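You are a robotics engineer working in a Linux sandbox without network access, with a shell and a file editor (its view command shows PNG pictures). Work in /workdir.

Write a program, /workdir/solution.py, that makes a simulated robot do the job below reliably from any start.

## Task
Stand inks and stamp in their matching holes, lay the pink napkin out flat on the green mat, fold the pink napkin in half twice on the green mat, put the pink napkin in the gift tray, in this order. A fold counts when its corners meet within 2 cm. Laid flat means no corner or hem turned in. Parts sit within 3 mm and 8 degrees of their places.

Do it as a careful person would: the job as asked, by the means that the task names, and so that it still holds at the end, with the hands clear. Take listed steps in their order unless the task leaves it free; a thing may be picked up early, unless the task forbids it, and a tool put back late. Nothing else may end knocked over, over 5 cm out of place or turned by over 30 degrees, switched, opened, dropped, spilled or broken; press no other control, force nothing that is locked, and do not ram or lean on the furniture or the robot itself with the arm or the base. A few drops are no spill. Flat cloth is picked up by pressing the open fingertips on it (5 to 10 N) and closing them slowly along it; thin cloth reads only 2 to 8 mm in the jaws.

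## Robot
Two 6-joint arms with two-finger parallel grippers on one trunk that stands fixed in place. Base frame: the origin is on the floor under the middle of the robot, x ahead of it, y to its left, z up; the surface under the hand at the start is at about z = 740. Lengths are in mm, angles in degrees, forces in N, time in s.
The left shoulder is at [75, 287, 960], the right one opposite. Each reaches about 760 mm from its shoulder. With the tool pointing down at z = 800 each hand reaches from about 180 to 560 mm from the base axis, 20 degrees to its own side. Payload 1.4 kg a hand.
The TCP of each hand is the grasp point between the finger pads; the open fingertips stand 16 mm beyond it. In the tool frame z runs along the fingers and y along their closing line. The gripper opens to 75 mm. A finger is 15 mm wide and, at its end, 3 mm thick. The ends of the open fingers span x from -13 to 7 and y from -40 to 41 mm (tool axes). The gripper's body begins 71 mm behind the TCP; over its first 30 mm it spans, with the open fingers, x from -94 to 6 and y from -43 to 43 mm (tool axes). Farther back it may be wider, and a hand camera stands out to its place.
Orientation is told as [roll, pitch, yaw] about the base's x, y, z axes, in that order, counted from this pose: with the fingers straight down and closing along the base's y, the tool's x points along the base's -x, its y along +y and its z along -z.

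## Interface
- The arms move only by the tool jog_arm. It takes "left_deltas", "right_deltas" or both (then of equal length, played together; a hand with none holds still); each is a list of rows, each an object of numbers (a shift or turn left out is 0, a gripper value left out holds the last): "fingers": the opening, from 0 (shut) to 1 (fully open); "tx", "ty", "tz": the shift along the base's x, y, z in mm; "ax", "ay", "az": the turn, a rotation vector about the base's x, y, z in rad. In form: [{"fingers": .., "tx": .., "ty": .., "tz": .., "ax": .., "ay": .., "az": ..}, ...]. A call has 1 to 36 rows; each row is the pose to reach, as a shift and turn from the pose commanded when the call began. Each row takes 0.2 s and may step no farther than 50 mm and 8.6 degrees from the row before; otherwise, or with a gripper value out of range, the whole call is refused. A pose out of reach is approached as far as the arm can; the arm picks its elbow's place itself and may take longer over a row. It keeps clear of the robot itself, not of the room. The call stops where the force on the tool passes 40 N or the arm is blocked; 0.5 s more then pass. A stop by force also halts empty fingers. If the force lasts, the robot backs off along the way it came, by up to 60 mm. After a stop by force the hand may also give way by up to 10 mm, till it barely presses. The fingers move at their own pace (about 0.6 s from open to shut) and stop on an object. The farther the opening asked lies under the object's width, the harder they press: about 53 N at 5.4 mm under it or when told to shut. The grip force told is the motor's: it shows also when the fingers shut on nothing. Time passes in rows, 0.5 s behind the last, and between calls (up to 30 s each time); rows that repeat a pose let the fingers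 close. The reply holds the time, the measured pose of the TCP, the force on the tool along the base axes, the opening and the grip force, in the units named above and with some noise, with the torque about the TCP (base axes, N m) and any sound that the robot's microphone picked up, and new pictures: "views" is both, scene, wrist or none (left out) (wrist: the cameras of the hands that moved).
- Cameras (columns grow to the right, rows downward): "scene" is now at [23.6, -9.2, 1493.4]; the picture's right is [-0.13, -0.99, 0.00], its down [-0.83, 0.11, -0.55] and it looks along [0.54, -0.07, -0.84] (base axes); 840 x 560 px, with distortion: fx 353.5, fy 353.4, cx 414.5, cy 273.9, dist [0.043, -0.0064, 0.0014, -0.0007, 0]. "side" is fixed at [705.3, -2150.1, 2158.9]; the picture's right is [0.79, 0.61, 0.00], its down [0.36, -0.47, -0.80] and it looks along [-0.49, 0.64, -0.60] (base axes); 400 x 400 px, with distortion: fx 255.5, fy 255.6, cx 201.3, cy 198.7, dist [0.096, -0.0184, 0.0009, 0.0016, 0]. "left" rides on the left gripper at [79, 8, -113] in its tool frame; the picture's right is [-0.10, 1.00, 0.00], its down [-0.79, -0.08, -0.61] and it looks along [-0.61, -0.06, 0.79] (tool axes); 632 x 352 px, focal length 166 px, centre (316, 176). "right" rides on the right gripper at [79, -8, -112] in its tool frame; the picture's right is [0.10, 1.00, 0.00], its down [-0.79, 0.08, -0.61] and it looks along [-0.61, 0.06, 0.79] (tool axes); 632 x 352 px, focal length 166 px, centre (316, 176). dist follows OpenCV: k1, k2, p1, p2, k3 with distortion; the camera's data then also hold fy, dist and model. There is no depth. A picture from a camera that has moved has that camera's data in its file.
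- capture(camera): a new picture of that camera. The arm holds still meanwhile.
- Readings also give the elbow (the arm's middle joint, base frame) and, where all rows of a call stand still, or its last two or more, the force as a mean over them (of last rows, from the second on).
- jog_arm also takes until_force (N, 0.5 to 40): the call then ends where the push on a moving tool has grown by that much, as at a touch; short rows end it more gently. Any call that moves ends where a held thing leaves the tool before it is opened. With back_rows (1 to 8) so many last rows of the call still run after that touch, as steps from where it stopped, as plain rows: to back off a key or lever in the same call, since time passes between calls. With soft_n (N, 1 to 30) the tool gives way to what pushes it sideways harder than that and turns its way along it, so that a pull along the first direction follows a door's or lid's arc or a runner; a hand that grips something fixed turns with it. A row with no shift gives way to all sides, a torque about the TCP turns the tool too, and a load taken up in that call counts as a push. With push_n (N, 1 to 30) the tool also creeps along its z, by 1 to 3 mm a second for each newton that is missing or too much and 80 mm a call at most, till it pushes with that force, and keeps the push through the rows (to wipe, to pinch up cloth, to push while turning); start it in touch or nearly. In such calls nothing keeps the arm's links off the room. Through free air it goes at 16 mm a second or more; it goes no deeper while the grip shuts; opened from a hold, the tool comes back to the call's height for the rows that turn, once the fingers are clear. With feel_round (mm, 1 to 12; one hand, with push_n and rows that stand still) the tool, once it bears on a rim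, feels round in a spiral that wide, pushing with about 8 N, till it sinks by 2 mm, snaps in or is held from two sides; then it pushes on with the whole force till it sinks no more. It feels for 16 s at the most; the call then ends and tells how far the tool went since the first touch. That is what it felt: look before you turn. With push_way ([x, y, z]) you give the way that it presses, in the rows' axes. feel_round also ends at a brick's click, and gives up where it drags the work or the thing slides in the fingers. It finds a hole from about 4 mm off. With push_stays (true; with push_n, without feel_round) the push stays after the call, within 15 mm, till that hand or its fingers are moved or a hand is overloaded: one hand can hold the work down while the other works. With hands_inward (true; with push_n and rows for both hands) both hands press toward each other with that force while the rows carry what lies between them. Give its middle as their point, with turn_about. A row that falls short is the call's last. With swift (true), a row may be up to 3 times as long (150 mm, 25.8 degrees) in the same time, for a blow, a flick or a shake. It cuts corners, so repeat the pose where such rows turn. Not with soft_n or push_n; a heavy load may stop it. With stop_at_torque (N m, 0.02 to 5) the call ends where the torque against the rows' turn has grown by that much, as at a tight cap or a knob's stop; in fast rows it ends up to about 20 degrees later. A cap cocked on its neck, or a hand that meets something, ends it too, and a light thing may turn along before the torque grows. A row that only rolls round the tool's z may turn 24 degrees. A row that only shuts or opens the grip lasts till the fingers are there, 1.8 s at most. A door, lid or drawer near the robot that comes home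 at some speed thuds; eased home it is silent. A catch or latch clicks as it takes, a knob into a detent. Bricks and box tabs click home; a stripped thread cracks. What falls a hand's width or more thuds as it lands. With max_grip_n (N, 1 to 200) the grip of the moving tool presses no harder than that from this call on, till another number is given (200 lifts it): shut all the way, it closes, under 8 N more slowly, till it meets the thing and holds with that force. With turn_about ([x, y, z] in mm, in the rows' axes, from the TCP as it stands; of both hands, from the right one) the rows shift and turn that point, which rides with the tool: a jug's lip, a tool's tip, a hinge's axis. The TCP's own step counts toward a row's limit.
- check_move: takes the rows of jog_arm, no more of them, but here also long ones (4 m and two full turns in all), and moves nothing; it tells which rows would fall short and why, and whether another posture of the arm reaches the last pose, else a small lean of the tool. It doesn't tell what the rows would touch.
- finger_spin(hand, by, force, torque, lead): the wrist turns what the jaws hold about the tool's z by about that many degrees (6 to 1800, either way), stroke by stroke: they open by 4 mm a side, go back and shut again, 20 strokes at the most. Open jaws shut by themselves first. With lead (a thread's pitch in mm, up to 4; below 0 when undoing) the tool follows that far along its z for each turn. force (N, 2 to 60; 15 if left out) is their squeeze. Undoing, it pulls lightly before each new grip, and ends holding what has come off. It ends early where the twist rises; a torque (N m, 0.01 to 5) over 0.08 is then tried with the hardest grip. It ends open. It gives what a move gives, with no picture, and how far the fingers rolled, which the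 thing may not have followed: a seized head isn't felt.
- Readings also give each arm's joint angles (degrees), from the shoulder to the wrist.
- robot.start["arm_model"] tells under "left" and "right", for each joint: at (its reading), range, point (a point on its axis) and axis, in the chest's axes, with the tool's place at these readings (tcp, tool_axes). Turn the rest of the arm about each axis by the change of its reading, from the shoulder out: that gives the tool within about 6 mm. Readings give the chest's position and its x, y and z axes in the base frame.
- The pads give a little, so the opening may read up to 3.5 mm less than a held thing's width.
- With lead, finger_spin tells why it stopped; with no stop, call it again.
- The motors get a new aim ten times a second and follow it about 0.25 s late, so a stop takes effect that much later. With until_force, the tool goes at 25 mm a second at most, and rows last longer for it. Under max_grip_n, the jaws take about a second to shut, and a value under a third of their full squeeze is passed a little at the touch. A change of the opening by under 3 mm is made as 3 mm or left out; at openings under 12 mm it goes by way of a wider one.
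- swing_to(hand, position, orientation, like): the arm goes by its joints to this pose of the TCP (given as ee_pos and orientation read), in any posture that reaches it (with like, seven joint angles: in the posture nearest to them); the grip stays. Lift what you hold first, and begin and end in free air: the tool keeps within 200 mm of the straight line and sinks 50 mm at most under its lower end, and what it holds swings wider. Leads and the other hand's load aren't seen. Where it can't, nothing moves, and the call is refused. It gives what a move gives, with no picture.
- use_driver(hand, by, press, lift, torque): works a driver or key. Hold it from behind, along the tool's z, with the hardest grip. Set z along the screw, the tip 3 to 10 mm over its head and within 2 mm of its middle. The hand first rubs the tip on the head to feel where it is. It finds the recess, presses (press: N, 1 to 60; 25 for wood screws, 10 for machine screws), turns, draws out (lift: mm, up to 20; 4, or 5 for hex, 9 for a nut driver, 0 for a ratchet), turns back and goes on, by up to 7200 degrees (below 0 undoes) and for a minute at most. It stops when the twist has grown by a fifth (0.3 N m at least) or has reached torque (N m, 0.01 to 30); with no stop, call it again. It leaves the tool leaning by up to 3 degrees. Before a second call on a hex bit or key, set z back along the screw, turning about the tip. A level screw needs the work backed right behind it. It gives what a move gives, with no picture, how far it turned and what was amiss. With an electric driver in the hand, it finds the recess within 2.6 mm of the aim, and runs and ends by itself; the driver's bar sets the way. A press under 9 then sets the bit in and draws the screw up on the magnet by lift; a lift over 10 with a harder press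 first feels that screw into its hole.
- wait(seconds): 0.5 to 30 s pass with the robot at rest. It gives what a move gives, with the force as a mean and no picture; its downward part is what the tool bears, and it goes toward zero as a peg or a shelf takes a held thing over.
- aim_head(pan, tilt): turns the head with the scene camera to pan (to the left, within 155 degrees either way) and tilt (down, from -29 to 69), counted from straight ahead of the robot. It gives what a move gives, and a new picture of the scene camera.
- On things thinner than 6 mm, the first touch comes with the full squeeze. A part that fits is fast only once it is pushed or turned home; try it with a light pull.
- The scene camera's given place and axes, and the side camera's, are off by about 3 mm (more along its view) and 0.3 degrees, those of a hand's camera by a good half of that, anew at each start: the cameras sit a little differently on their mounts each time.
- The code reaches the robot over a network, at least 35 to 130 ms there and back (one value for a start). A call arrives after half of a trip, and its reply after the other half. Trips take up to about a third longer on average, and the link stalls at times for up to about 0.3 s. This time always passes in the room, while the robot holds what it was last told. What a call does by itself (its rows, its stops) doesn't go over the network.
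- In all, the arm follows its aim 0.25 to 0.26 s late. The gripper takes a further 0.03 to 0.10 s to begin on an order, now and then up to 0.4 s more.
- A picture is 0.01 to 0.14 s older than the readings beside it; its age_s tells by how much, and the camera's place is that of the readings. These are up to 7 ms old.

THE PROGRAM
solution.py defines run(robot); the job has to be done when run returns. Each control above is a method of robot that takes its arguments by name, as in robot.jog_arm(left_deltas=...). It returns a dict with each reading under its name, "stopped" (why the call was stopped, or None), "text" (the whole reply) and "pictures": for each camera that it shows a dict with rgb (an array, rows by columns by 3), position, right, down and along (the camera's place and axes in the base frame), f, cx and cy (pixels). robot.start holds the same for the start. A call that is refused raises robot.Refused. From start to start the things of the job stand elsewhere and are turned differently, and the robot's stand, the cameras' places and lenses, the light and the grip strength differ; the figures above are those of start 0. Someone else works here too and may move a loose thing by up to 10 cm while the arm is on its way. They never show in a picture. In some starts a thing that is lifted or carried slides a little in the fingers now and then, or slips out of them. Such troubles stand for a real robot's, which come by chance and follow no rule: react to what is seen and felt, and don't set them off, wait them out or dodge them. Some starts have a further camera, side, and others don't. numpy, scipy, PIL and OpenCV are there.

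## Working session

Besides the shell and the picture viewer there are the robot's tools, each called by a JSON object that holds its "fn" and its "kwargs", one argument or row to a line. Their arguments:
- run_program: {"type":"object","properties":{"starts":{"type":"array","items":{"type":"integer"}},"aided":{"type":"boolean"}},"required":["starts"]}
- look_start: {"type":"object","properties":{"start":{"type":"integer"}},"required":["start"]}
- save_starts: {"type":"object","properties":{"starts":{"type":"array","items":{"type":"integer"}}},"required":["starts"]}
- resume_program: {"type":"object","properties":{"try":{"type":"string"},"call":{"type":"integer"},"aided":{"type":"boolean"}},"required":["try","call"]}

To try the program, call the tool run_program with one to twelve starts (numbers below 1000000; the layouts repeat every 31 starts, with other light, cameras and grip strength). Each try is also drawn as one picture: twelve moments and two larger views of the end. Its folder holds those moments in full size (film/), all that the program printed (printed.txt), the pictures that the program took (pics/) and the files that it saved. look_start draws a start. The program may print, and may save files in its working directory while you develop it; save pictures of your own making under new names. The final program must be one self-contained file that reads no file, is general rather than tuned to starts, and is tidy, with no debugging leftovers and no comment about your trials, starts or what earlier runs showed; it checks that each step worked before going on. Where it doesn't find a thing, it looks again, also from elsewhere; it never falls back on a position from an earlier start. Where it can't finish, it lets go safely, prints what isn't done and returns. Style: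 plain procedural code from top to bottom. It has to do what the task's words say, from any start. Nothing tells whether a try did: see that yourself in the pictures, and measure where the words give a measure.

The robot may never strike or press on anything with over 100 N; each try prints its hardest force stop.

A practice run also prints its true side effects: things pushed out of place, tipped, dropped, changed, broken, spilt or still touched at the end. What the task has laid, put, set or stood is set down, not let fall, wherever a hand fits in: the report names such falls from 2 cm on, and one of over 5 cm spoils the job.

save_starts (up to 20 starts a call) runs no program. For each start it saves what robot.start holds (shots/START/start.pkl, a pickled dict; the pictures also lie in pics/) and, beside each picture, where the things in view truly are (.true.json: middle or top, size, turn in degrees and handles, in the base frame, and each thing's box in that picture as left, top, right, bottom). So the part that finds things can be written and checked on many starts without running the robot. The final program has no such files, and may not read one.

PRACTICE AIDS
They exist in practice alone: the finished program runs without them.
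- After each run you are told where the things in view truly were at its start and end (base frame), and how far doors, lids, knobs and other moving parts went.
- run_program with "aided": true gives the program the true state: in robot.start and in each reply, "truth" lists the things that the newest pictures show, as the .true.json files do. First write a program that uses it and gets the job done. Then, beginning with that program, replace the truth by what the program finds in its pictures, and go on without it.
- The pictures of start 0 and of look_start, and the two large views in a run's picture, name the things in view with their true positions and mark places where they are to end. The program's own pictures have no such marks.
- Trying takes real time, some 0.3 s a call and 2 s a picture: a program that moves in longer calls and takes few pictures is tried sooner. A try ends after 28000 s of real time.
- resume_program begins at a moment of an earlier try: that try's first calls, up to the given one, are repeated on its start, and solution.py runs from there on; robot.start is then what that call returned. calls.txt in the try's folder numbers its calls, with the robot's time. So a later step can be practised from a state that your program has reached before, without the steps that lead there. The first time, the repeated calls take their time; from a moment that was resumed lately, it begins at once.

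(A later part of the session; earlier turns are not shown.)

{"fn": "run_program", "kwargs": {
  "starts": [4,19,14,12,31,38,2,8,9,1,11,13],
  "aided": true
}}

```text
start 4: the program ran to its end; ended at 1497 s after 799 calls; force stops 7, the hardest at 40 N; side effects: none; picture: runs/091_start4/film.png
truly, at the start (base frame, mm): gift tray middle [388.0, 236.0, 754.0], turned -106.0 degrees; blue ink bottle middle [435.0, -433.0, 769.0], turned 65.0 degrees; red ink bottle middle [354.0, -455.0, 769.0], turned -106.0 degrees; yellow ink bottle middle [290.0, -471.0, 769.0], turned -139.0 degrees; green ink bottle middle [312.0, -333.0, 769.0], turned 13.0 degrees; snowflake stamp middle [221.0, -222.0, 767.0], turned -95.0 degrees; pink napkin middle [548.0, -344.0, 757.0], its own corners [[505.0, -264.0, 743.0], [503.0, -348.0, 741.0], [618.0, -449.0, 741.0], [654.0, -279.0, 741.0]], 30% lying open; green mat top [425.0, -100.0, 742.0], turned -90.0 degrees; gift tray top [418.0, 228.0, 745.0], turned -106.0 degrees
truly, at the end (base frame, mm): gift tray middle [371.0, 277.0, 753.0], turned -108.0 degrees; blue ink bottle middle [295.0, 386.0, 773.0], turned -178.0 degrees; red ink bottle middle [282.0, 349.0, 773.0], turned -62.0 degrees; yellow ink bottle middle [270.0, 312.0, 773.0], turned -86.0 degrees; green ink bottle middle [259.0, 275.0, 773.0], turned 21.0 degrees; snowflake stamp middle [247.0, 236.0, 771.0], turned -139.0 degrees; pink napkin middle [427.0, -2.0, 751.0], its own corners [[501.0, -76.0, 748.0], [489.0, -92.0, 743.0], [470.0, -97.0, 746.0], [467.0, -17.0, 743.0]], 25% lying open; green mat top [425.0, -100.0, 742.0], turned -90.0 degrees; gift tray top [400.0, 268.0, 744.0], turned -108.0 degrees; green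 album page middle [346.0, -615.0, 755.0], turned -87.0 degrees
E lone [20 80 19 68 37 78] rect [161 162] area 154 sides [159 164 150 152] [[134, 125, 107, 90], [-54, -71, -80, -1]] [6 1 4 1]
[799 1497s r2176] checkpoint lone_799
Trouble: end of experiment
Not done: laying the napkin flat; folding it twice; putting it in the tray; leaving the tray in its place

start 19: the program ran to its end; ended at 1500 s after 810 calls; force stops 3, the hardest at 40 N; side effects: none; picture: runs/091_start19/film.png
truly, at the start (base frame, mm): gift tray middle [450.0, 241.0, 754.0], turned 33.0 degrees; blue ink bottle middle [349.0, -399.0, 769.0], turned -121.0 degrees; red ink bottle middle [221.0, -220.0, 770.0], turned -146.0 degrees; yellow ink bottle middle [380.0, -307.0, 769.0], turned -82.0 degrees; green ink bottle middle [284.0, -402.0, 769.0], turned -113.0 degrees; snowflake stamp middle [258.0, -344.0, 767.0], turned -121.0 degrees; pink napkin middle [587.0, -311.0, 758.0], its own corners [[580.0, -218.0, 743.0], [535.0, -298.0, 741.0], [593.0, -438.0, 741.0], [650.0, -275.0, 743.0]], 26% lying open; green mat top [425.0, -50.0, 742.0], turned -90.0 degrees; gift tray top [433.0, 267.0, 745.0], turned 33.0 degrees; green album page middle [346.0, -565.0, 755.0], turned -87.0 degrees; purple album page middle [432.0, -565.0, 755.0], turned -88.0 degrees; ribbed drying rest middle [435.0, -565.0, 746.0], turned -90.0 degrees; red album page middle [518.0, -565.0, 755.0], turned -91.0 degrees
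truly, at the end (base frame, mm): gift tray middle [436.0, 337.0, 753.0], turned 90.0 degrees; blue ink bottle middle [543.0, 257.0, 773.0], turned 74.0 degrees; red ink bottle middle [543.0, 296.0, 773.0], turned -50.0 degrees; yellow ink bottle middle [543.0, 335.0, 773.0], turned 94.0 degrees; green ink bottle middle [543.0, 374.0, 773.0], turned 90.0 degrees; snowflake stamp middle [543.0, 415.0, 771.0], turned 9.0 degrees; pink napkin middle [422.0, -35.0, 748.0], its own corners [[506.0, -76.0, 746.0], [494.0, -50.0, 746.0], [505.0, -89.0, 743.0], [492.0, -83.0, 772.0]], 25% lying open; green mat top [425.0, -50.0, 742.0], turned -90.0 degrees; gift tray top [405.0, 337.0, 744.0], turned 90.0 degrees; green album page middle [346.0, -565.0, 755.0], turned -87.0 degrees; purple album page middle [432.0, -565.0, 755.0], turned -88.0 degrees
 [28 32 40 30 13 42] rect [162 167] area 156 sides [153 156 167 157] [[132, 120, 131, 118], [-46, -20, -59, -53]] [ 4  4  1 30]
[810 1500s r2203] checkpoint lone_810
Trouble: end of experiment
Not done: laying the napkin flat; folding it twice; putting it in the tray; leaving the tray in its place

start 14: the program ran to its end; ended at 1413 s after 761 calls; force stops 0; side effects: none; picture: runs/091_start14/film.png
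truly, at the start (base frame, mm): gift tray middle [413.0, 344.0, 754.0], turned 170.0 degrees; blue ink bottle middle [276.0, -484.0, 769.0], turned 154.0 degrees; red ink bottle middle [274.0, -245.0, 769.0], turned -97.0 degrees; yellow ink bottle middle [409.0, -284.0, 769.0], turned -40.0 degrees; green ink bottle middle [354.0, -275.0, 769.0], turned -129.0 degrees; snowflake stamp middle [269.0, -364.0, 767.0], turned 159.0 degrees; pink napkin middle [520.0, -192.0, 761.0], its own corners [[495.0, -108.0, 743.0], [473.0, -192.0, 743.0], [552.0, -338.0, 741.0], [555.0, -131.0, 768.0]], 22% lying open; green mat top [425.0, 0.0, 742.0], turned -90.0 degrees; gift tray top [408.0, 314.0, 745.0], turned 170.0 degrees
truly, at the end (base frame, mm): gift tray middle [408.0, 363.0, 753.0], turned 105.0 degrees; blue ink bottle middle [532.0, 313.0, 773.0], turned -118.0 degrees; red ink bottle middle [522.0, 351.0, 773.0], turned -82.0 degrees; yellow ink bottle middle [512.0, 389.0, 773.0], turned -21.0 degrees; green ink bottle middle [501.0, 426.0, 773.0], turned -92.0 degrees; snowflake stamp middle [491.0, 465.0, 771.0], turned -108.0 degrees; pink napkin middle [434.0, -40.0, 751.0], its own corners [[504.0, -121.0, 743.0], [492.0, -117.0, 748.0], [503.0, -105.0, 744.0], [522.0, -89.0, 750.0]], 23% lying open; green mat top [425.0, 0.0, 742.0], turned -90.0 degrees; gift tray top [378.0, 355.0, 744.0], turned 105.0 degrees; green album page middle [346.0, -515.0, 755.0], turned -87.0 degrees; purple album page middle [432.0, -515.0, 755.0], turned -88.0 degrees; ribbed drying rest middle [435.0, -515.0, 746.0], turned -90.0 degrees
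lone [13 25 16 37 16 41] rect [157 163] area 151 sides [161 149 148 154] [[126, 114, 125, 144], [-81, -77, -65, -49]] [1 6 2 8]
[761 1413s r2231] checkpoint lone_761
Trouble: end of experiment
Not done: laying the napkin flat; folding it twice; putting it in the tray; leaving the tray in its place

start 12: the program ran to its end; ended at 1642 s after 868 calls; force stops 1, the hardest at 40 N; side effects: none; picture: runs/091_start12/film.png
truly, at the start (base frame, mm): gift tray middle [527.0, 440.0, 753.0], turned 86.0 degrees; blue ink bottle middle [292.0, -225.0, 769.0], turned 163.0 degrees; red ink bottle middle [413.0, -246.0, 769.0], turned 160.0 degrees; yellow ink bottle middle [461.0, -322.0, 769.0], turned -49.0 degrees; green ink bottle middle [351.0, -220.0, 769.0], turned -1.0 degrees; snowflake stamp middle [395.0, -333.0, 767.0], turned 3.0 degrees; pink napkin middle [587.0, -209.0, 758.0], its own corners [[543.0, -123.0, 744.0], [531.0, -212.0, 741.0], [647.0, -341.0, 741.0], [688.0, -144.0, 741.0]], 31% lying open; green mat top [475.0, 50.0, 742.0], turned -90.0 degrees; gift tray top [496.0, 443.0, 744.0], turned 86.0 degrees; green album page middle [396.0, -465.0, 755.0], turned -87.0 degrees; purple album page middle [482.0, -465.0, 755.0], turned -88.0 degrees
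truly, at the end (base frame, mm): gift tray middle [539.0, 438.0, 753.0], turned 84.0 degrees; blue ink bottle middle [637.0, 347.0, 773.0], turned -73.0 degrees; red ink bottle middle [641.0, 385.0, 773.0], turned -74.0 degrees; yellow ink bottle middle [645.0, 424.0, 773.0], turned 93.0 degrees; green ink bottle middle [649.0, 463.0, 773.0], turned 105.0 degrees; snowflake stamp middle [654.0, 505.0, 771.0], turned 124.0 degrees; pink napkin middle [601.0, -22.0, 762.0], its own corners [[646.0, -100.0, 743.0], [677.0, -83.0, 741.0], [616.0, -95.0, 743.0], [618.0, -62.0, 743.0]], 18% lying open; green mat top [475.0, 50.0, 742.0], turned -90.0 degrees; gift tray top [508.0, 441.0, 744.0], turned 84.0 degrees; green album page middle [396.0, -465.0, 755.0], turned -87.0 degrees; purple album page middle [482.0, -465.0, 755.0], turned -88.0 degrees; white album page middle [396.0, -603.0, 755.0], turned -89.0 degrees
 [35 33 62 47 30 62] rect [129 157] area 131 sides [127 145 110 154] [[268, 299, 238, 240], [-70, -53, -65, -32]] [ 1 -1  1  1]
[868 1642s r2163] checkpoint lone_868
Trouble: end of experiment
Not done: laying the napkin flat; folding it twice; putting it in the tray; leaving the tray in its place

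start 31: the program ran to its end; ended at 2362 s after 1350 calls; force stops 0; side effects: none; picture: runs/091_start31/film.png
truly, at the start (base frame, mm): gift tray middle [485.0, 254.0, 754.0], turned 125.0 degrees; blue ink bottle middle [426.0, -380.0, 769.0], turned -170.0 degrees; red ink bottle middle [383.0, -316.0, 769.0], turned 7.0 degrees; yellow ink bottle middle [519.0, -343.0, 769.0], turned 130.0 degrees; green ink bottle middle [367.0, -524.0, 769.0], turned 126.0 degrees; snowflake stamp middle [317.0, -191.0, 767.0], turned -138.0 degrees; pink napkin middle [664.0, -273.0, 758.0], its own corners [[612.0, -191.0, 744.0], [620.0, -289.0, 741.0], [736.0, -416.0, 741.0], [676.0, -217.0, 756.0]], 24% lying open; green mat top [525.0, -50.0, 742.0], turned -90.0 degrees; gift tray top [459.0, 236.0, 745.0], turned 125.0 degrees; green album page middle [446.0, -565.0, 755.0], turned -87.0 degrees; white album page middle [446.0, -703.0, 755.0], turned -89.0 degrees; purple album page middle [532.0, -565.0, 755.0], turned -88.0 degrees; ribbed drying rest middle [535.0, -565.0, 746.0], turned -90.0 degrees; album front cover middle [536.0, -703.0, 756.0], turned -92.0 degrees; ribbed drying rest middle [535.0, -703.0, 746.0], turned -90.0 degrees; red album page middle [618.0, -565.0, 755.0], turned -91.0 degrees
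truly, at the end (base frame, mm): gift tray middle [514.0, 319.0, 754.0], turned 128.0 degrees; blue ink bottle middle [648.0, 322.0, 773.0], turned -68.0 degrees; red ink bottle middle [624.0, 353.0, 773.0], turned 63.0 degrees; yellow ink bottle middle [600.0, 383.0, 773.0], turned -159.0 degrees; green ink bottle middle [576.0, 414.0, 773.0], turned -109.0 degrees; snowflake stamp middle [551.0, 447.0, 771.0], turned -42.0 degrees; pink napkin middle [454.0, -21.0, 746.0], its own corners [[489.0, -112.0, 751.0], [544.0, -91.0, 744.0], [545.0, -99.0, 743.0], [487.0, -101.0, 747.0]], 29% lying open; green mat top [525.0, -50.0, 742.0], turned -90.0 degrees; gift tray top [490.0, 300.0, 745.0], turned 128.0 degrees
lone [59 58  8 11 58 57] rect [173 181] area 167 sides [178 168 166 158] [[95, 150, 151, 93], [-82, -61, -69, -71]] [9 2 1 5]
[1350 2362s r2135] checkpoint lone_1350
Trouble: end of experiment
Not done: laying the napkin flat; folding it twice; putting it in the tray; leaving the tray in its place

start 38: the program ran to its end; ended at 1347 s after 739 calls; force stops 3, the hardest at 40 N; side effects: none; picture: runs/091_start38/film.png
truly, at the start (base frame, mm): gift tray middle [400.0, 173.0, 755.0], turned -148.0 degrees; blue ink bottle middle [247.0, -486.0, 769.0], turned 172.0 degrees; red ink bottle middle [430.0, -325.0, 769.0], turned -28.0 degrees; yellow ink bottle middle [239.0, -354.0, 769.0], turned -112.0 degrees; green ink bottle middle [340.0, -326.0, 769.0], turned -33.0 degrees; snowflake stamp middle [443.0, -449.0, 767.0], turned -119.0 degrees; pink napkin middle [564.0, -265.0, 757.0], its own corners [[543.0, -188.0, 743.0], [534.0, -283.0, 741.0], [627.0, -395.0, 741.0], [656.0, -207.0, 742.0]], 28%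 lying open; green mat top [425.0, -50.0, 742.0], turned -90.0 degrees; gift tray top [417.0, 147.0, 746.0], turned -148.0 degrees; green album page middle [346.0, -565.0, 755.0], turned -87.0 degrees; purple album page middle [432.0, -565.0, 755.0], turned -88.0 degrees; ribbed drying rest middle [435.0, -565.0, 746.0], turned -90.0 degrees; red album page middle [518.0, -565.0, 755.0], turned -91.0 degrees; white album page middle [346.0, -703.0, 755.0], turned -89.0 degrees; album front cover middle [436.0, -703.0, 756.0], turned -92.0 degrees; ribbed drying rest middle [435.0, -703.0, 746.0], turned -90.0 degrees
truly, at the end (base frame, mm): gift tray middle [383.0, 306.0, 753.0], turned -102.0 degrees; blue ink bottle middle [296.0, 406.0, 773.0], turned 5.0 degrees; red ink bottle middle [288.0, 368.0, 773.0], turned 148.0 degrees; yellow ink bottle middle [280.0, 329.0, 773.0], turned 131.0 degrees; green ink bottle middle [271.0, 291.0, 773.0], turned 150.0 degrees; snowflake stamp middle [262.0, 252.0, 771.0], turned 79.0 degrees; pink napkin middle [429.0, -28.0, 748.0], its own corners [[493.0, -114.0, 743.0], [527.0, -70.0, 746.0], [494.0, -64.0, 744.0], [490.0, -108.0, 749.0]], 27% lying open; green mat top [425.0, -50.0, 742.0], turned -90.0 degrees; gift tray top [413.0, 300.0, 744.0], turned -102.0 degrees; green album page middle [346.0, -565.0, 755.0], turned -87.0 degrees; purple album page middle [432.0, -565.0, 755.0], turned -88.0 degrees
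lone [55 44 33  9 50 53] rect [168 179] area 161 sides [166 186 153 154] [[113, 147, 114, 110], [-84, -40, -34, -78]] [1 4 2 7]
[739 1347s r1973] checkpoint lone_739
Trouble: end of experiment
Not done: laying the napkin flat; folding it twice; putting it in the tray; leaving the tray in its place

start 2: the program ran to its end; ended at 1635 s after 859 calls; force stops 1, the hardest at 40 N; side effects: none; picture: runs/091_start2/film.png
truly, at the start (base frame, mm): gift tray middle [388.0, 220.0, 754.0], turned -149.0 degrees; blue ink bottle middle [219.0, -226.0, 769.0], turned 35.0 degrees; red ink bottle middle [311.0, -356.0, 769.0], turned 108.0 degrees; yellow ink bottle middle [404.0, -383.0, 769.0], turned -34.0 degrees; green ink bottle middle [259.0, -396.0, 769.0], turned 0.0 degrees; snowflake stamp middle [424.0, -454.0, 767.0], turned 18.0 degrees; pink napkin middle [561.0, -326.0, 756.0], its own corners [[530.0, -233.0, 744.0], [513.0, -313.0, 741.0], [552.0, -492.0, 741.0], [644.0, -270.0, 741.0]], 32% lying open; green mat top [425.0, -100.0, 742.0], turned -90.0 degrees; gift tray top [405.0, 194.0, 746.0], turned -149.0 degrees
truly, at the end (base frame, mm): gift tray middle [366.0, 277.0, 753.0], turned 178.0 degrees; blue ink bottle middle [450.0, 380.0, 773.0], turned 146.0 degrees; red ink bottle middle [411.0, 381.0, 773.0], turned -146.0 degrees; yellow ink bottle middle [372.0, 383.0, 773.0], turned 76.0 degrees; green ink bottle middle [333.0, 383.0, 773.0], turned 124.0 degrees; snowflake stamp middle [291.0, 386.0, 771.0], turned 137.0 degrees; pink napkin middle [425.0, -24.0, 750.0], its own corners [[466.0, -108.0, 743.0], [505.0, -94.0, 743.0], [479.0, -109.0, 744.0], [476.0, -103.0, 743.0]], 23% lying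 open; green mat top [425.0, -100.0, 742.0], turned -90.0 degrees; gift tray top [365.0, 246.0, 744.0], turned 178.0 degrees; green album page middle [347.0, -615.0, 755.0], turned -87.0 degrees
3300): DEV['limit'] = 1e9; raise TimeoutError('dev limit')
                                                                             ^^^^^^^^^^^^^^^^^^^^^^^^^^^^^^^
TimeoutError: dev limit

Not done: laying the napkin flat; folding it twice; putting it in the tray; leaving the tray in its place

start 8: the program ran to its end; ended at 1999 s after 1144 calls; force stops 0; side effects: none; picture: runs/091_start8/film.png
truly, at the start (base frame, mm): gift tray middle [521.0, 309.0, 755.0], turned 25.0 degrees; blue ink bottle middle [523.0, -349.0, 769.0], turned 76.0 degrees; red ink bottle middle [274.0, -296.0, 769.0], turned 121.0 degrees; yellow ink bottle middle [411.0, -350.0, 769.0], turned -147.0 degrees; green ink bottle middle [257.0, -187.0, 769.0], turned 107.0 degrees; snowflake stamp middle [377.0, -240.0, 767.0], turned 41.0 degrees; pink napkin middle [551.0, -159.0, 757.0], its own corners [[526.0, -67.0, 744.0], [514.0, -161.0, 741.0], [577.0, -300.0, 741.0], [653.0, -97.0, 743.0]], 33% lying open; green mat top [475.0, 50.0, 742.0], turned -90.0 degrees; gift tray top [508.0, 337.0, 745.0], turned 25.0 degrees; green album page middle [396.0, -465.0, 755.0], turned -87.0 degrees; purple album page middle [482.0, -465.0, 755.0], turned -88.0 degrees; ribbed drying rest middle [485.0, -465.0, 746.0], turned -90.0 degrees
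truly, at the end (base frame, mm): gift tray middle [511.0, 423.0, 753.0], turned 3.0 degrees; blue ink bottle middle [436.0, 312.0, 773.0], turned 122.0 degrees; red ink bottle middle [475.0, 314.0, 773.0], turned -148.0 degrees; yellow ink bottle middle [515.0, 317.0, 773.0], turned -45.0 degrees; green ink bottle middle [554.0, 318.0, 773.0], turned 164.0 degrees; snowflake stamp middle [595.0, 321.0, 771.0], turned 100.0 degrees; pink napkin middle [402.0, -22.0, 751.0], its own corners [[429.0, -121.0, 752.0], [419.0, -54.0, 743.0], [474.0, -88.0, 746.0], [430.0, -85.0, 747.0]], 22% lying open; green mat top [475.0, 50.0, 742.0], turned -90.0 degrees; gift tray top [509.0, 454.0, 744.0], turned 3.0 degrees; green album page middle [396.0, -465.0, 755.0], turned -87.0 degrees; purple album page middle [482.0, -465.0, 755.0], turned -88.0 degrees
e [68 44 64 36 56 33] rect [148 160] area 144 sides [136 159 133 154] [[72, 51, 111, 67], [-80, -15, -39, -44]] [10  1  4  5]
[1144 1999s r2130] checkpoint lone_1144
Trouble: end of experiment
Not done: laying the napkin flat; folding it twice; putting it in the tray; leaving the tray in its place

start 9: the program ran to its end; ended at 1571 s after 860 calls; force stops 0; side effects: none; picture: runs/091_start9/film.png
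truly, at the start (base frame, mm): gift tray middle [460.0, 289.0, 754.0], turned 151.0 degrees; blue ink bottle middle [371.0, -315.0, 769.0], turned -159.0 degrees; red ink bottle middle [319.0, -334.0, 769.0], turned 6.0 degrees; yellow ink bottle middle [401.0, -419.0, 769.0], turned -99.0 degrees; green ink bottle middle [227.0, -267.0, 769.0], turned 31.0 degrees; snowflake stamp middle [251.0, -456.0, 767.0], turned 11.0 degrees; pink napkin middle [528.0, -196.0, 758.0], its own corners [[497.0, -117.0, 744.0], [505.0, -222.0, 741.0], [606.0, -317.0, 741.0], [547.0, -148.0, 768.0]], 20% lying open; green mat top [425.0, 0.0, 742.0], turned -90.0 degrees; gift tray top [445.0, 261.0, 746.0], turned 151.0 degrees; green album page middle [346.0, -515.0, 755.0], turned -87.0 degrees
truly, at the end (base frame, mm): gift tray middle [445.0, 368.0, 753.0], turned -176.0 degrees; blue ink bottle middle [517.0, 481.0, 773.0], turned -22.0 degrees; red ink bottle middle [479.0, 478.0, 773.0], turned 118.0 degrees; yellow ink bottle middle [439.0, 475.0, 773.0], turned 26.0 degrees; green ink bottle middle [400.0, 472.0, 773.0], turned 179.0 degrees; snowflake stamp middle [360.0, 469.0, 771.0], turned 159.0 degrees; pink napkin middle [432.0, -17.0, 751.0], its own corners [[500.0, -61.0, 743.0], [528.0, -63.0, 744.0], [529.0, -58.0, 750.0], [504.0, -61.0, 768.0]], 24% lying open; green mat top [425.0, 0.0, 742.0], turned -90.0 degrees; gift tray top [448.0, 338.0, 744.0], turned -176.0 degrees; green album page middle [346.0, -515.0, 755.0], turned -87.0 degrees; purple album page middle [432.0, -515.0, 755.0], turned -88.0 degrees; ribbed drying rest middle [435.0, -515.0, 746.0], turned -90.0 degrees
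 [28 30  7 25 29 34] rect [160 169] area 153 sides [170 158 144 149] [[117, 145, 146, 121], [-42, -49, -44, -43]] [ 1  2  8 26]
[860 1571s r2221] checkpoint lone_860
Trouble: end of experiment
Not done: laying the napkin flat; folding it twice; putting it in the tray; leaving the tray in its place

start 1: the program ran to its end; ended at 1679 s after 907 calls; force stops 0; side effects: none; picture: runs/091_start1/film.png
truly, at the start (base frame, mm): gift tray middle [519.0, 330.0, 754.0], turned -34.0 degrees; blue ink bottle middle [284.0, -362.0, 769.0], turned 91.0 degrees; red ink bottle middle [367.0, -340.0, 769.0], turned -122.0 degrees; yellow ink bottle middle [296.0, -278.0, 769.0], turned 63.0 degrees; green ink bottle middle [357.0, -425.0, 769.0], turned 3.0 degrees; snowflake stamp middle [275.0, -224.0, 767.0], turned -166.0 degrees; pink napkin middle [514.0, -218.0, 758.0], its own corners [[489.0, -134.0, 744.0], [484.0, -225.0, 741.0], [539.0, -379.0, 741.0], [571.0, -147.0, 743.0]], 28% lying open; green mat top [425.0, 0.0, 742.0], turned -90.0 degrees; gift tray top [537.0, 356.0, 745.0], turned -34.0 degrees; green album page middle [346.0, -515.0, 755.0], turned -87.0 degrees; purple album page middle [432.0, -515.0, 755.0], turned -88.0 degrees; ribbed drying rest middle [435.0, -515.0, 746.0], turned -90.0 degrees; red album page middle [518.0, -515.0, 755.0], turned -91.0 degrees
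truly, at the end (base frame, mm): gift tray middle [498.0, 356.0, 753.0], turned -79.0 degrees; blue ink bottle middle [380.0, 415.0, 773.0], turned 135.0 degrees; red ink bottle middle [387.0, 376.0, 773.0], turned -91.0 degrees; yellow ink bottle middle [394.0, 338.0, 773.0], turned 87.0 degrees; green ink bottle middle [402.0, 300.0, 773.0], turned 60.0 degrees; snowflake stamp middle [409.0, 259.0, 771.0], turned -143.0 degrees; pink napkin middle [433.0, -31.0, 753.0], its own corners [[523.0, -90.0, 743.0], [523.0, -58.0, 742.0], [527.0, -50.0, 746.0], [497.0, -32.0, 743.0]], 23% lying open; green mat top [425.0, 0.0, 742.0], turned -90.0 degrees; gift tray top [529.0, 361.0, 744.0], turned -79.0 degrees; green album page middle [346.0, -515.0, 755.0], turned -87.0 degrees; purple album page middle [432.0, -515.0, 755.0], turned -88.0 degrees; ribbed drying rest middle [435.0, -515.0, 746.0], turned -90.0 degrees
lone [32 35  9 63 40 36] rect [151 155] area 146 sides [151 147 139 155] [[133, 138, 144, 117], [-74, -43, -35, -13]] [1 0 4 1]
[907 1679s r2251] checkpoint lone_907
Trouble: end of experiment
Not done: laying the napkin flat; folding it twice; putting it in the tray; leaving the tray in its place

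start 11: the program ran to its end; ended at 1626 s after 918 calls; force stops 0; side effects: none; picture: runs/091_start11/film.png
truly, at the start (base frame, mm): gift tray middle [479.0, 272.0, 755.0], turned -105.0 degrees; blue ink bottle middle [481.0, -333.0, 769.0], turned -167.0 degrees; red ink bottle middle [375.0, -333.0, 769.0], turned 103.0 degrees; yellow ink bottle middle [283.0, -252.0, 769.0], turned 163.0 degrees; green ink bottle middle [399.0, -273.0, 769.0], turned -94.0 degrees; snowflake stamp middle [241.0, -376.0, 767.0], turned -6.0 degrees; pink napkin middle [539.0, -152.0, 758.0], its own corners [[510.0, -65.0, 744.0], [503.0, -162.0, 741.0], [554.0, -315.0, 741.0], [601.0, -90.0, 743.0]], 28% lying open; green mat top [425.0, 50.0, 742.0], turned -90.0 degrees; gift tray top [509.0, 263.0, 746.0], turned -105.0 degrees; green album page middle [346.0, -465.0, 755.0], turned -87.0 degrees; purple album page middle [432.0, -465.0, 755.0], turned -88.0 degrees; ribbed drying rest middle [435.0, -465.0, 746.0], turned -90.0 degrees; red album page middle [518.0, -465.0, 755.0], turned -91.0 degrees
truly, at the end (base frame, mm): gift tray middle [459.0, 422.0, 753.0], turned -106.0 degrees; blue ink bottle middle [380.0, 528.0, 773.0], turned -55.0 degrees; red ink bottle middle [369.0, 492.0, 773.0], turned -92.0 degrees; yellow ink bottle middle [358.0, 453.0, 773.0], turned 176.0 degrees; green ink bottle middle [348.0, 417.0, 773.0], turned -79.0 degrees; snowflake stamp middle [336.0, 377.0, 771.0], turned 84.0 degrees; pink napkin middle [422.0, -29.0, 753.0], its own corners [[476.0, -120.0, 747.0], [466.0, -64.0, 753.0], [509.0, -72.0, 752.0], [481.0, -100.0, 743.0]], 23% lying open; green mat top [425.0, 50.0, 742.0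], turned -90.0 degrees; gift tray top [489.0, 413.0, 744.0], turned -106.0 degrees; green album page middle [349.0, -460.0, 755.0], turned -87.0 degrees; purple album page middle [433.0, -464.0, 755.0], turned -88.0 degrees; ribbed drying rest middle [436.0, -463.0, 746.0], turned -90.0 degrees; white album page middle [346.0, -603.0, 755.0], turned -89.0 degrees
e [57 40 43 21 58 40] rect [156 162] area 149 sides [166 159 132 149] [[115, 96, 139, 117], [-71, -18, -18, -51]] [ 5 11 10  1]
[918 1626s r2154] checkpoint lone_918
Trouble: end of experiment
Not done: laying the napkin flat; folding it twice; putting it in the tray; leaving the tray in its place

start 13: the program ran to its end; ended at 1590 s after 849 calls; force stops 1, the hardest at 40 N; side effects: none; picture: runs/091_start13/film.png
truly, at the start (base frame, mm): gift tray middle [424.0, 329.0, 754.0], turned -2.0 degrees; blue ink bottle middle [321.0, -279.0, 769.0], turned -85.0 degrees; red ink bottle middle [342.0, -345.0, 769.0], turned 163.0 degrees; yellow ink bottle middle [306.0, -449.0, 769.0], turned 153.0 degrees; green ink bottle middle [467.0, -261.0, 769.0], turned 113.0 degrees; snowflake stamp middle [414.0, -290.0, 767.0], turned -121.0 degrees; pink napkin middle [604.0, -270.0, 754.0], its own corners [[577.0, -184.0, 744.0], [597.0, -289.0, 741.0], [681.0, -388.0, 741.0], [679.0, -206.0, 741.0]], 28% lying open; green mat top [475.0, 0.0, 742.0], turned -90.0 degrees; gift tray top [425.0, 360.0, 745.0], turned -2.0 degrees; green album page middle [396.0, -515.0, 755.0], turned -87.0 degrees; white album page middle [396.0, -653.0, 755.0], turned -89.0 degrees; purple album page middle [482.0, -515.0, 755.0], turned -88.0 degrees; ribbed drying rest middle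 [485.0, -515.0, 746.0], turned -90.0 degrees; album front cover middle [486.0, -653.0, 756.0], turned -92.0 degrees; ribbed drying rest middle [485.0, -653.0, 746.0], turned -90.0 degrees; red album page middle [568.0, -515.0, 755.0], turned -91.0 degrees
truly, at the end (base frame, mm): gift tray middle [405.0, 370.0, 753.0], turned -4.0 degrees; blue ink bottle middle [318.0, 270.0, 773.0], turned 3.0 degrees; red ink bottle middle [357.0, 267.0, 773.0], turned -105.0 degrees; yellow ink bottle middle [396.0, 264.0, 773.0], turned -92.0 degrees; green ink bottle middle [434.0, 262.0, 773.0], turned -168.0 degrees; snowflake stamp middle [476.0, 259.0, 771.0], turned -37.0 degrees; pink napkin middle [426.0, 3.0, 746.0], its own corners [[506.0, -65.0, 743.0], [514.0, -48.0, 752.0], [504.0, -60.0, 744.0], [465.0, -37.0, 743.0]], 25% lying open; green mat top [475.0, 0.0, 742.0], turned -90.0 degrees; gift tray top [408.0, 401.0, 744.0], turned -4.0 degrees; green album page middle [396.0, -515.0, 755.0], turned -87.0 degrees; purple album page middle [482.0, -515.0, 755.0], turned -88.0 degrees
e [20 45 17 49  5 51] rect [159 165] area 156 sides [166 157 152 155] [[130, 138, 128, 89], [-45, -28, -40, -17]] [ 1 10  2  1]
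[849 1590s r2240] checkpoint lone_849
Trouble: end of experiment
Not done: laying the napkin flat; folding it twice; putting it in the tray; leaving the tray in its place
```

```bash
cd /workdir/dev; cat > t47.py <<'E'
import glob,re,sys,numpy as np
np.set_printoptions(precision=0,suppress=True,linewidth=220)
T=[]
for d in sorted(sum([glob.glob('/workdir/runs/%s_start*'%r) for r in sys.argv[1:]],[])):
    for l in open(d+'/printed.txt'):
        if 'TRIAL' in l:
            R=eval(l[l.index('{'):],{'np':np,'array':np.array});R['s']=d.split('start')[1];T.append(R)
def order(R):
    a=np.array(R['a']);near=np.argsort(a[0])[:2];far=np.argsort(a[0])[2:]
    fa=[k for k in far if (k-near[0])%2][0];fb=[k for k in far if k!=fa][0]
    o=[near[0],fa,near[1],fb]
    if 0 not in o[:2]: o=o[2:]+o[:2]
    return o
if __name__=='__main__':
  for R in T:
    if 'a' not in R: continue
    o=order(R);a=np.array(R['a'])[:,o]
    def g(k):
        if k not in R: return ''
        d=(np.array(R[k])[:,o]-a)[0]*[1,-1,1,-1];return ' %s %3.0f+%3.0f|%3.0f+%3.0f'%(k,*d)
    if R['v']=='reset': print(R['s'],'reset',a[0],np.array(R['b'])[0,o],np.array(R['b'])[1,o]);continue
    if R['v']==4: print(R['s'],'lone',a[0],g('g'));continue
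    print(R['s'],R['n'],'V%d'%R['v'],'L %3.0f %3.0f'%(a[0,1]-a[0,0],a[0,3]-a[0,2]),'op',R['opening'],'F',R['F'] and list(R['F'].values()),'ln',R['leans'],'in',R['insets'],'sp',R['speed'],g('p') if R['v']==3 else '',g('g'),g('g2'),g('c'),g('l'),R['w'],len(R.get('stops',[])),[R.get(k) for k in ('y','lean','F0','to','op0')] if R['v']==3 else '')
E
python3 t47.py 091 | cut -c1-230
```

```text
Traceback (most recent call last):
  File "/workdir/dev/t47.py", line 7, in <module>
    R=eval(l[l.index('{'):],{'np':np,'array':np.array});R['s']=d.split('start')[1];T.append(R)
  File "<string>", line 1
    {'left':22});sweep([(frame,(-39,16,stages[-1][2]))],step=10);S['last']=frame;look_at_fold(S)
               ^
SyntaxError: unmatched ')'
```

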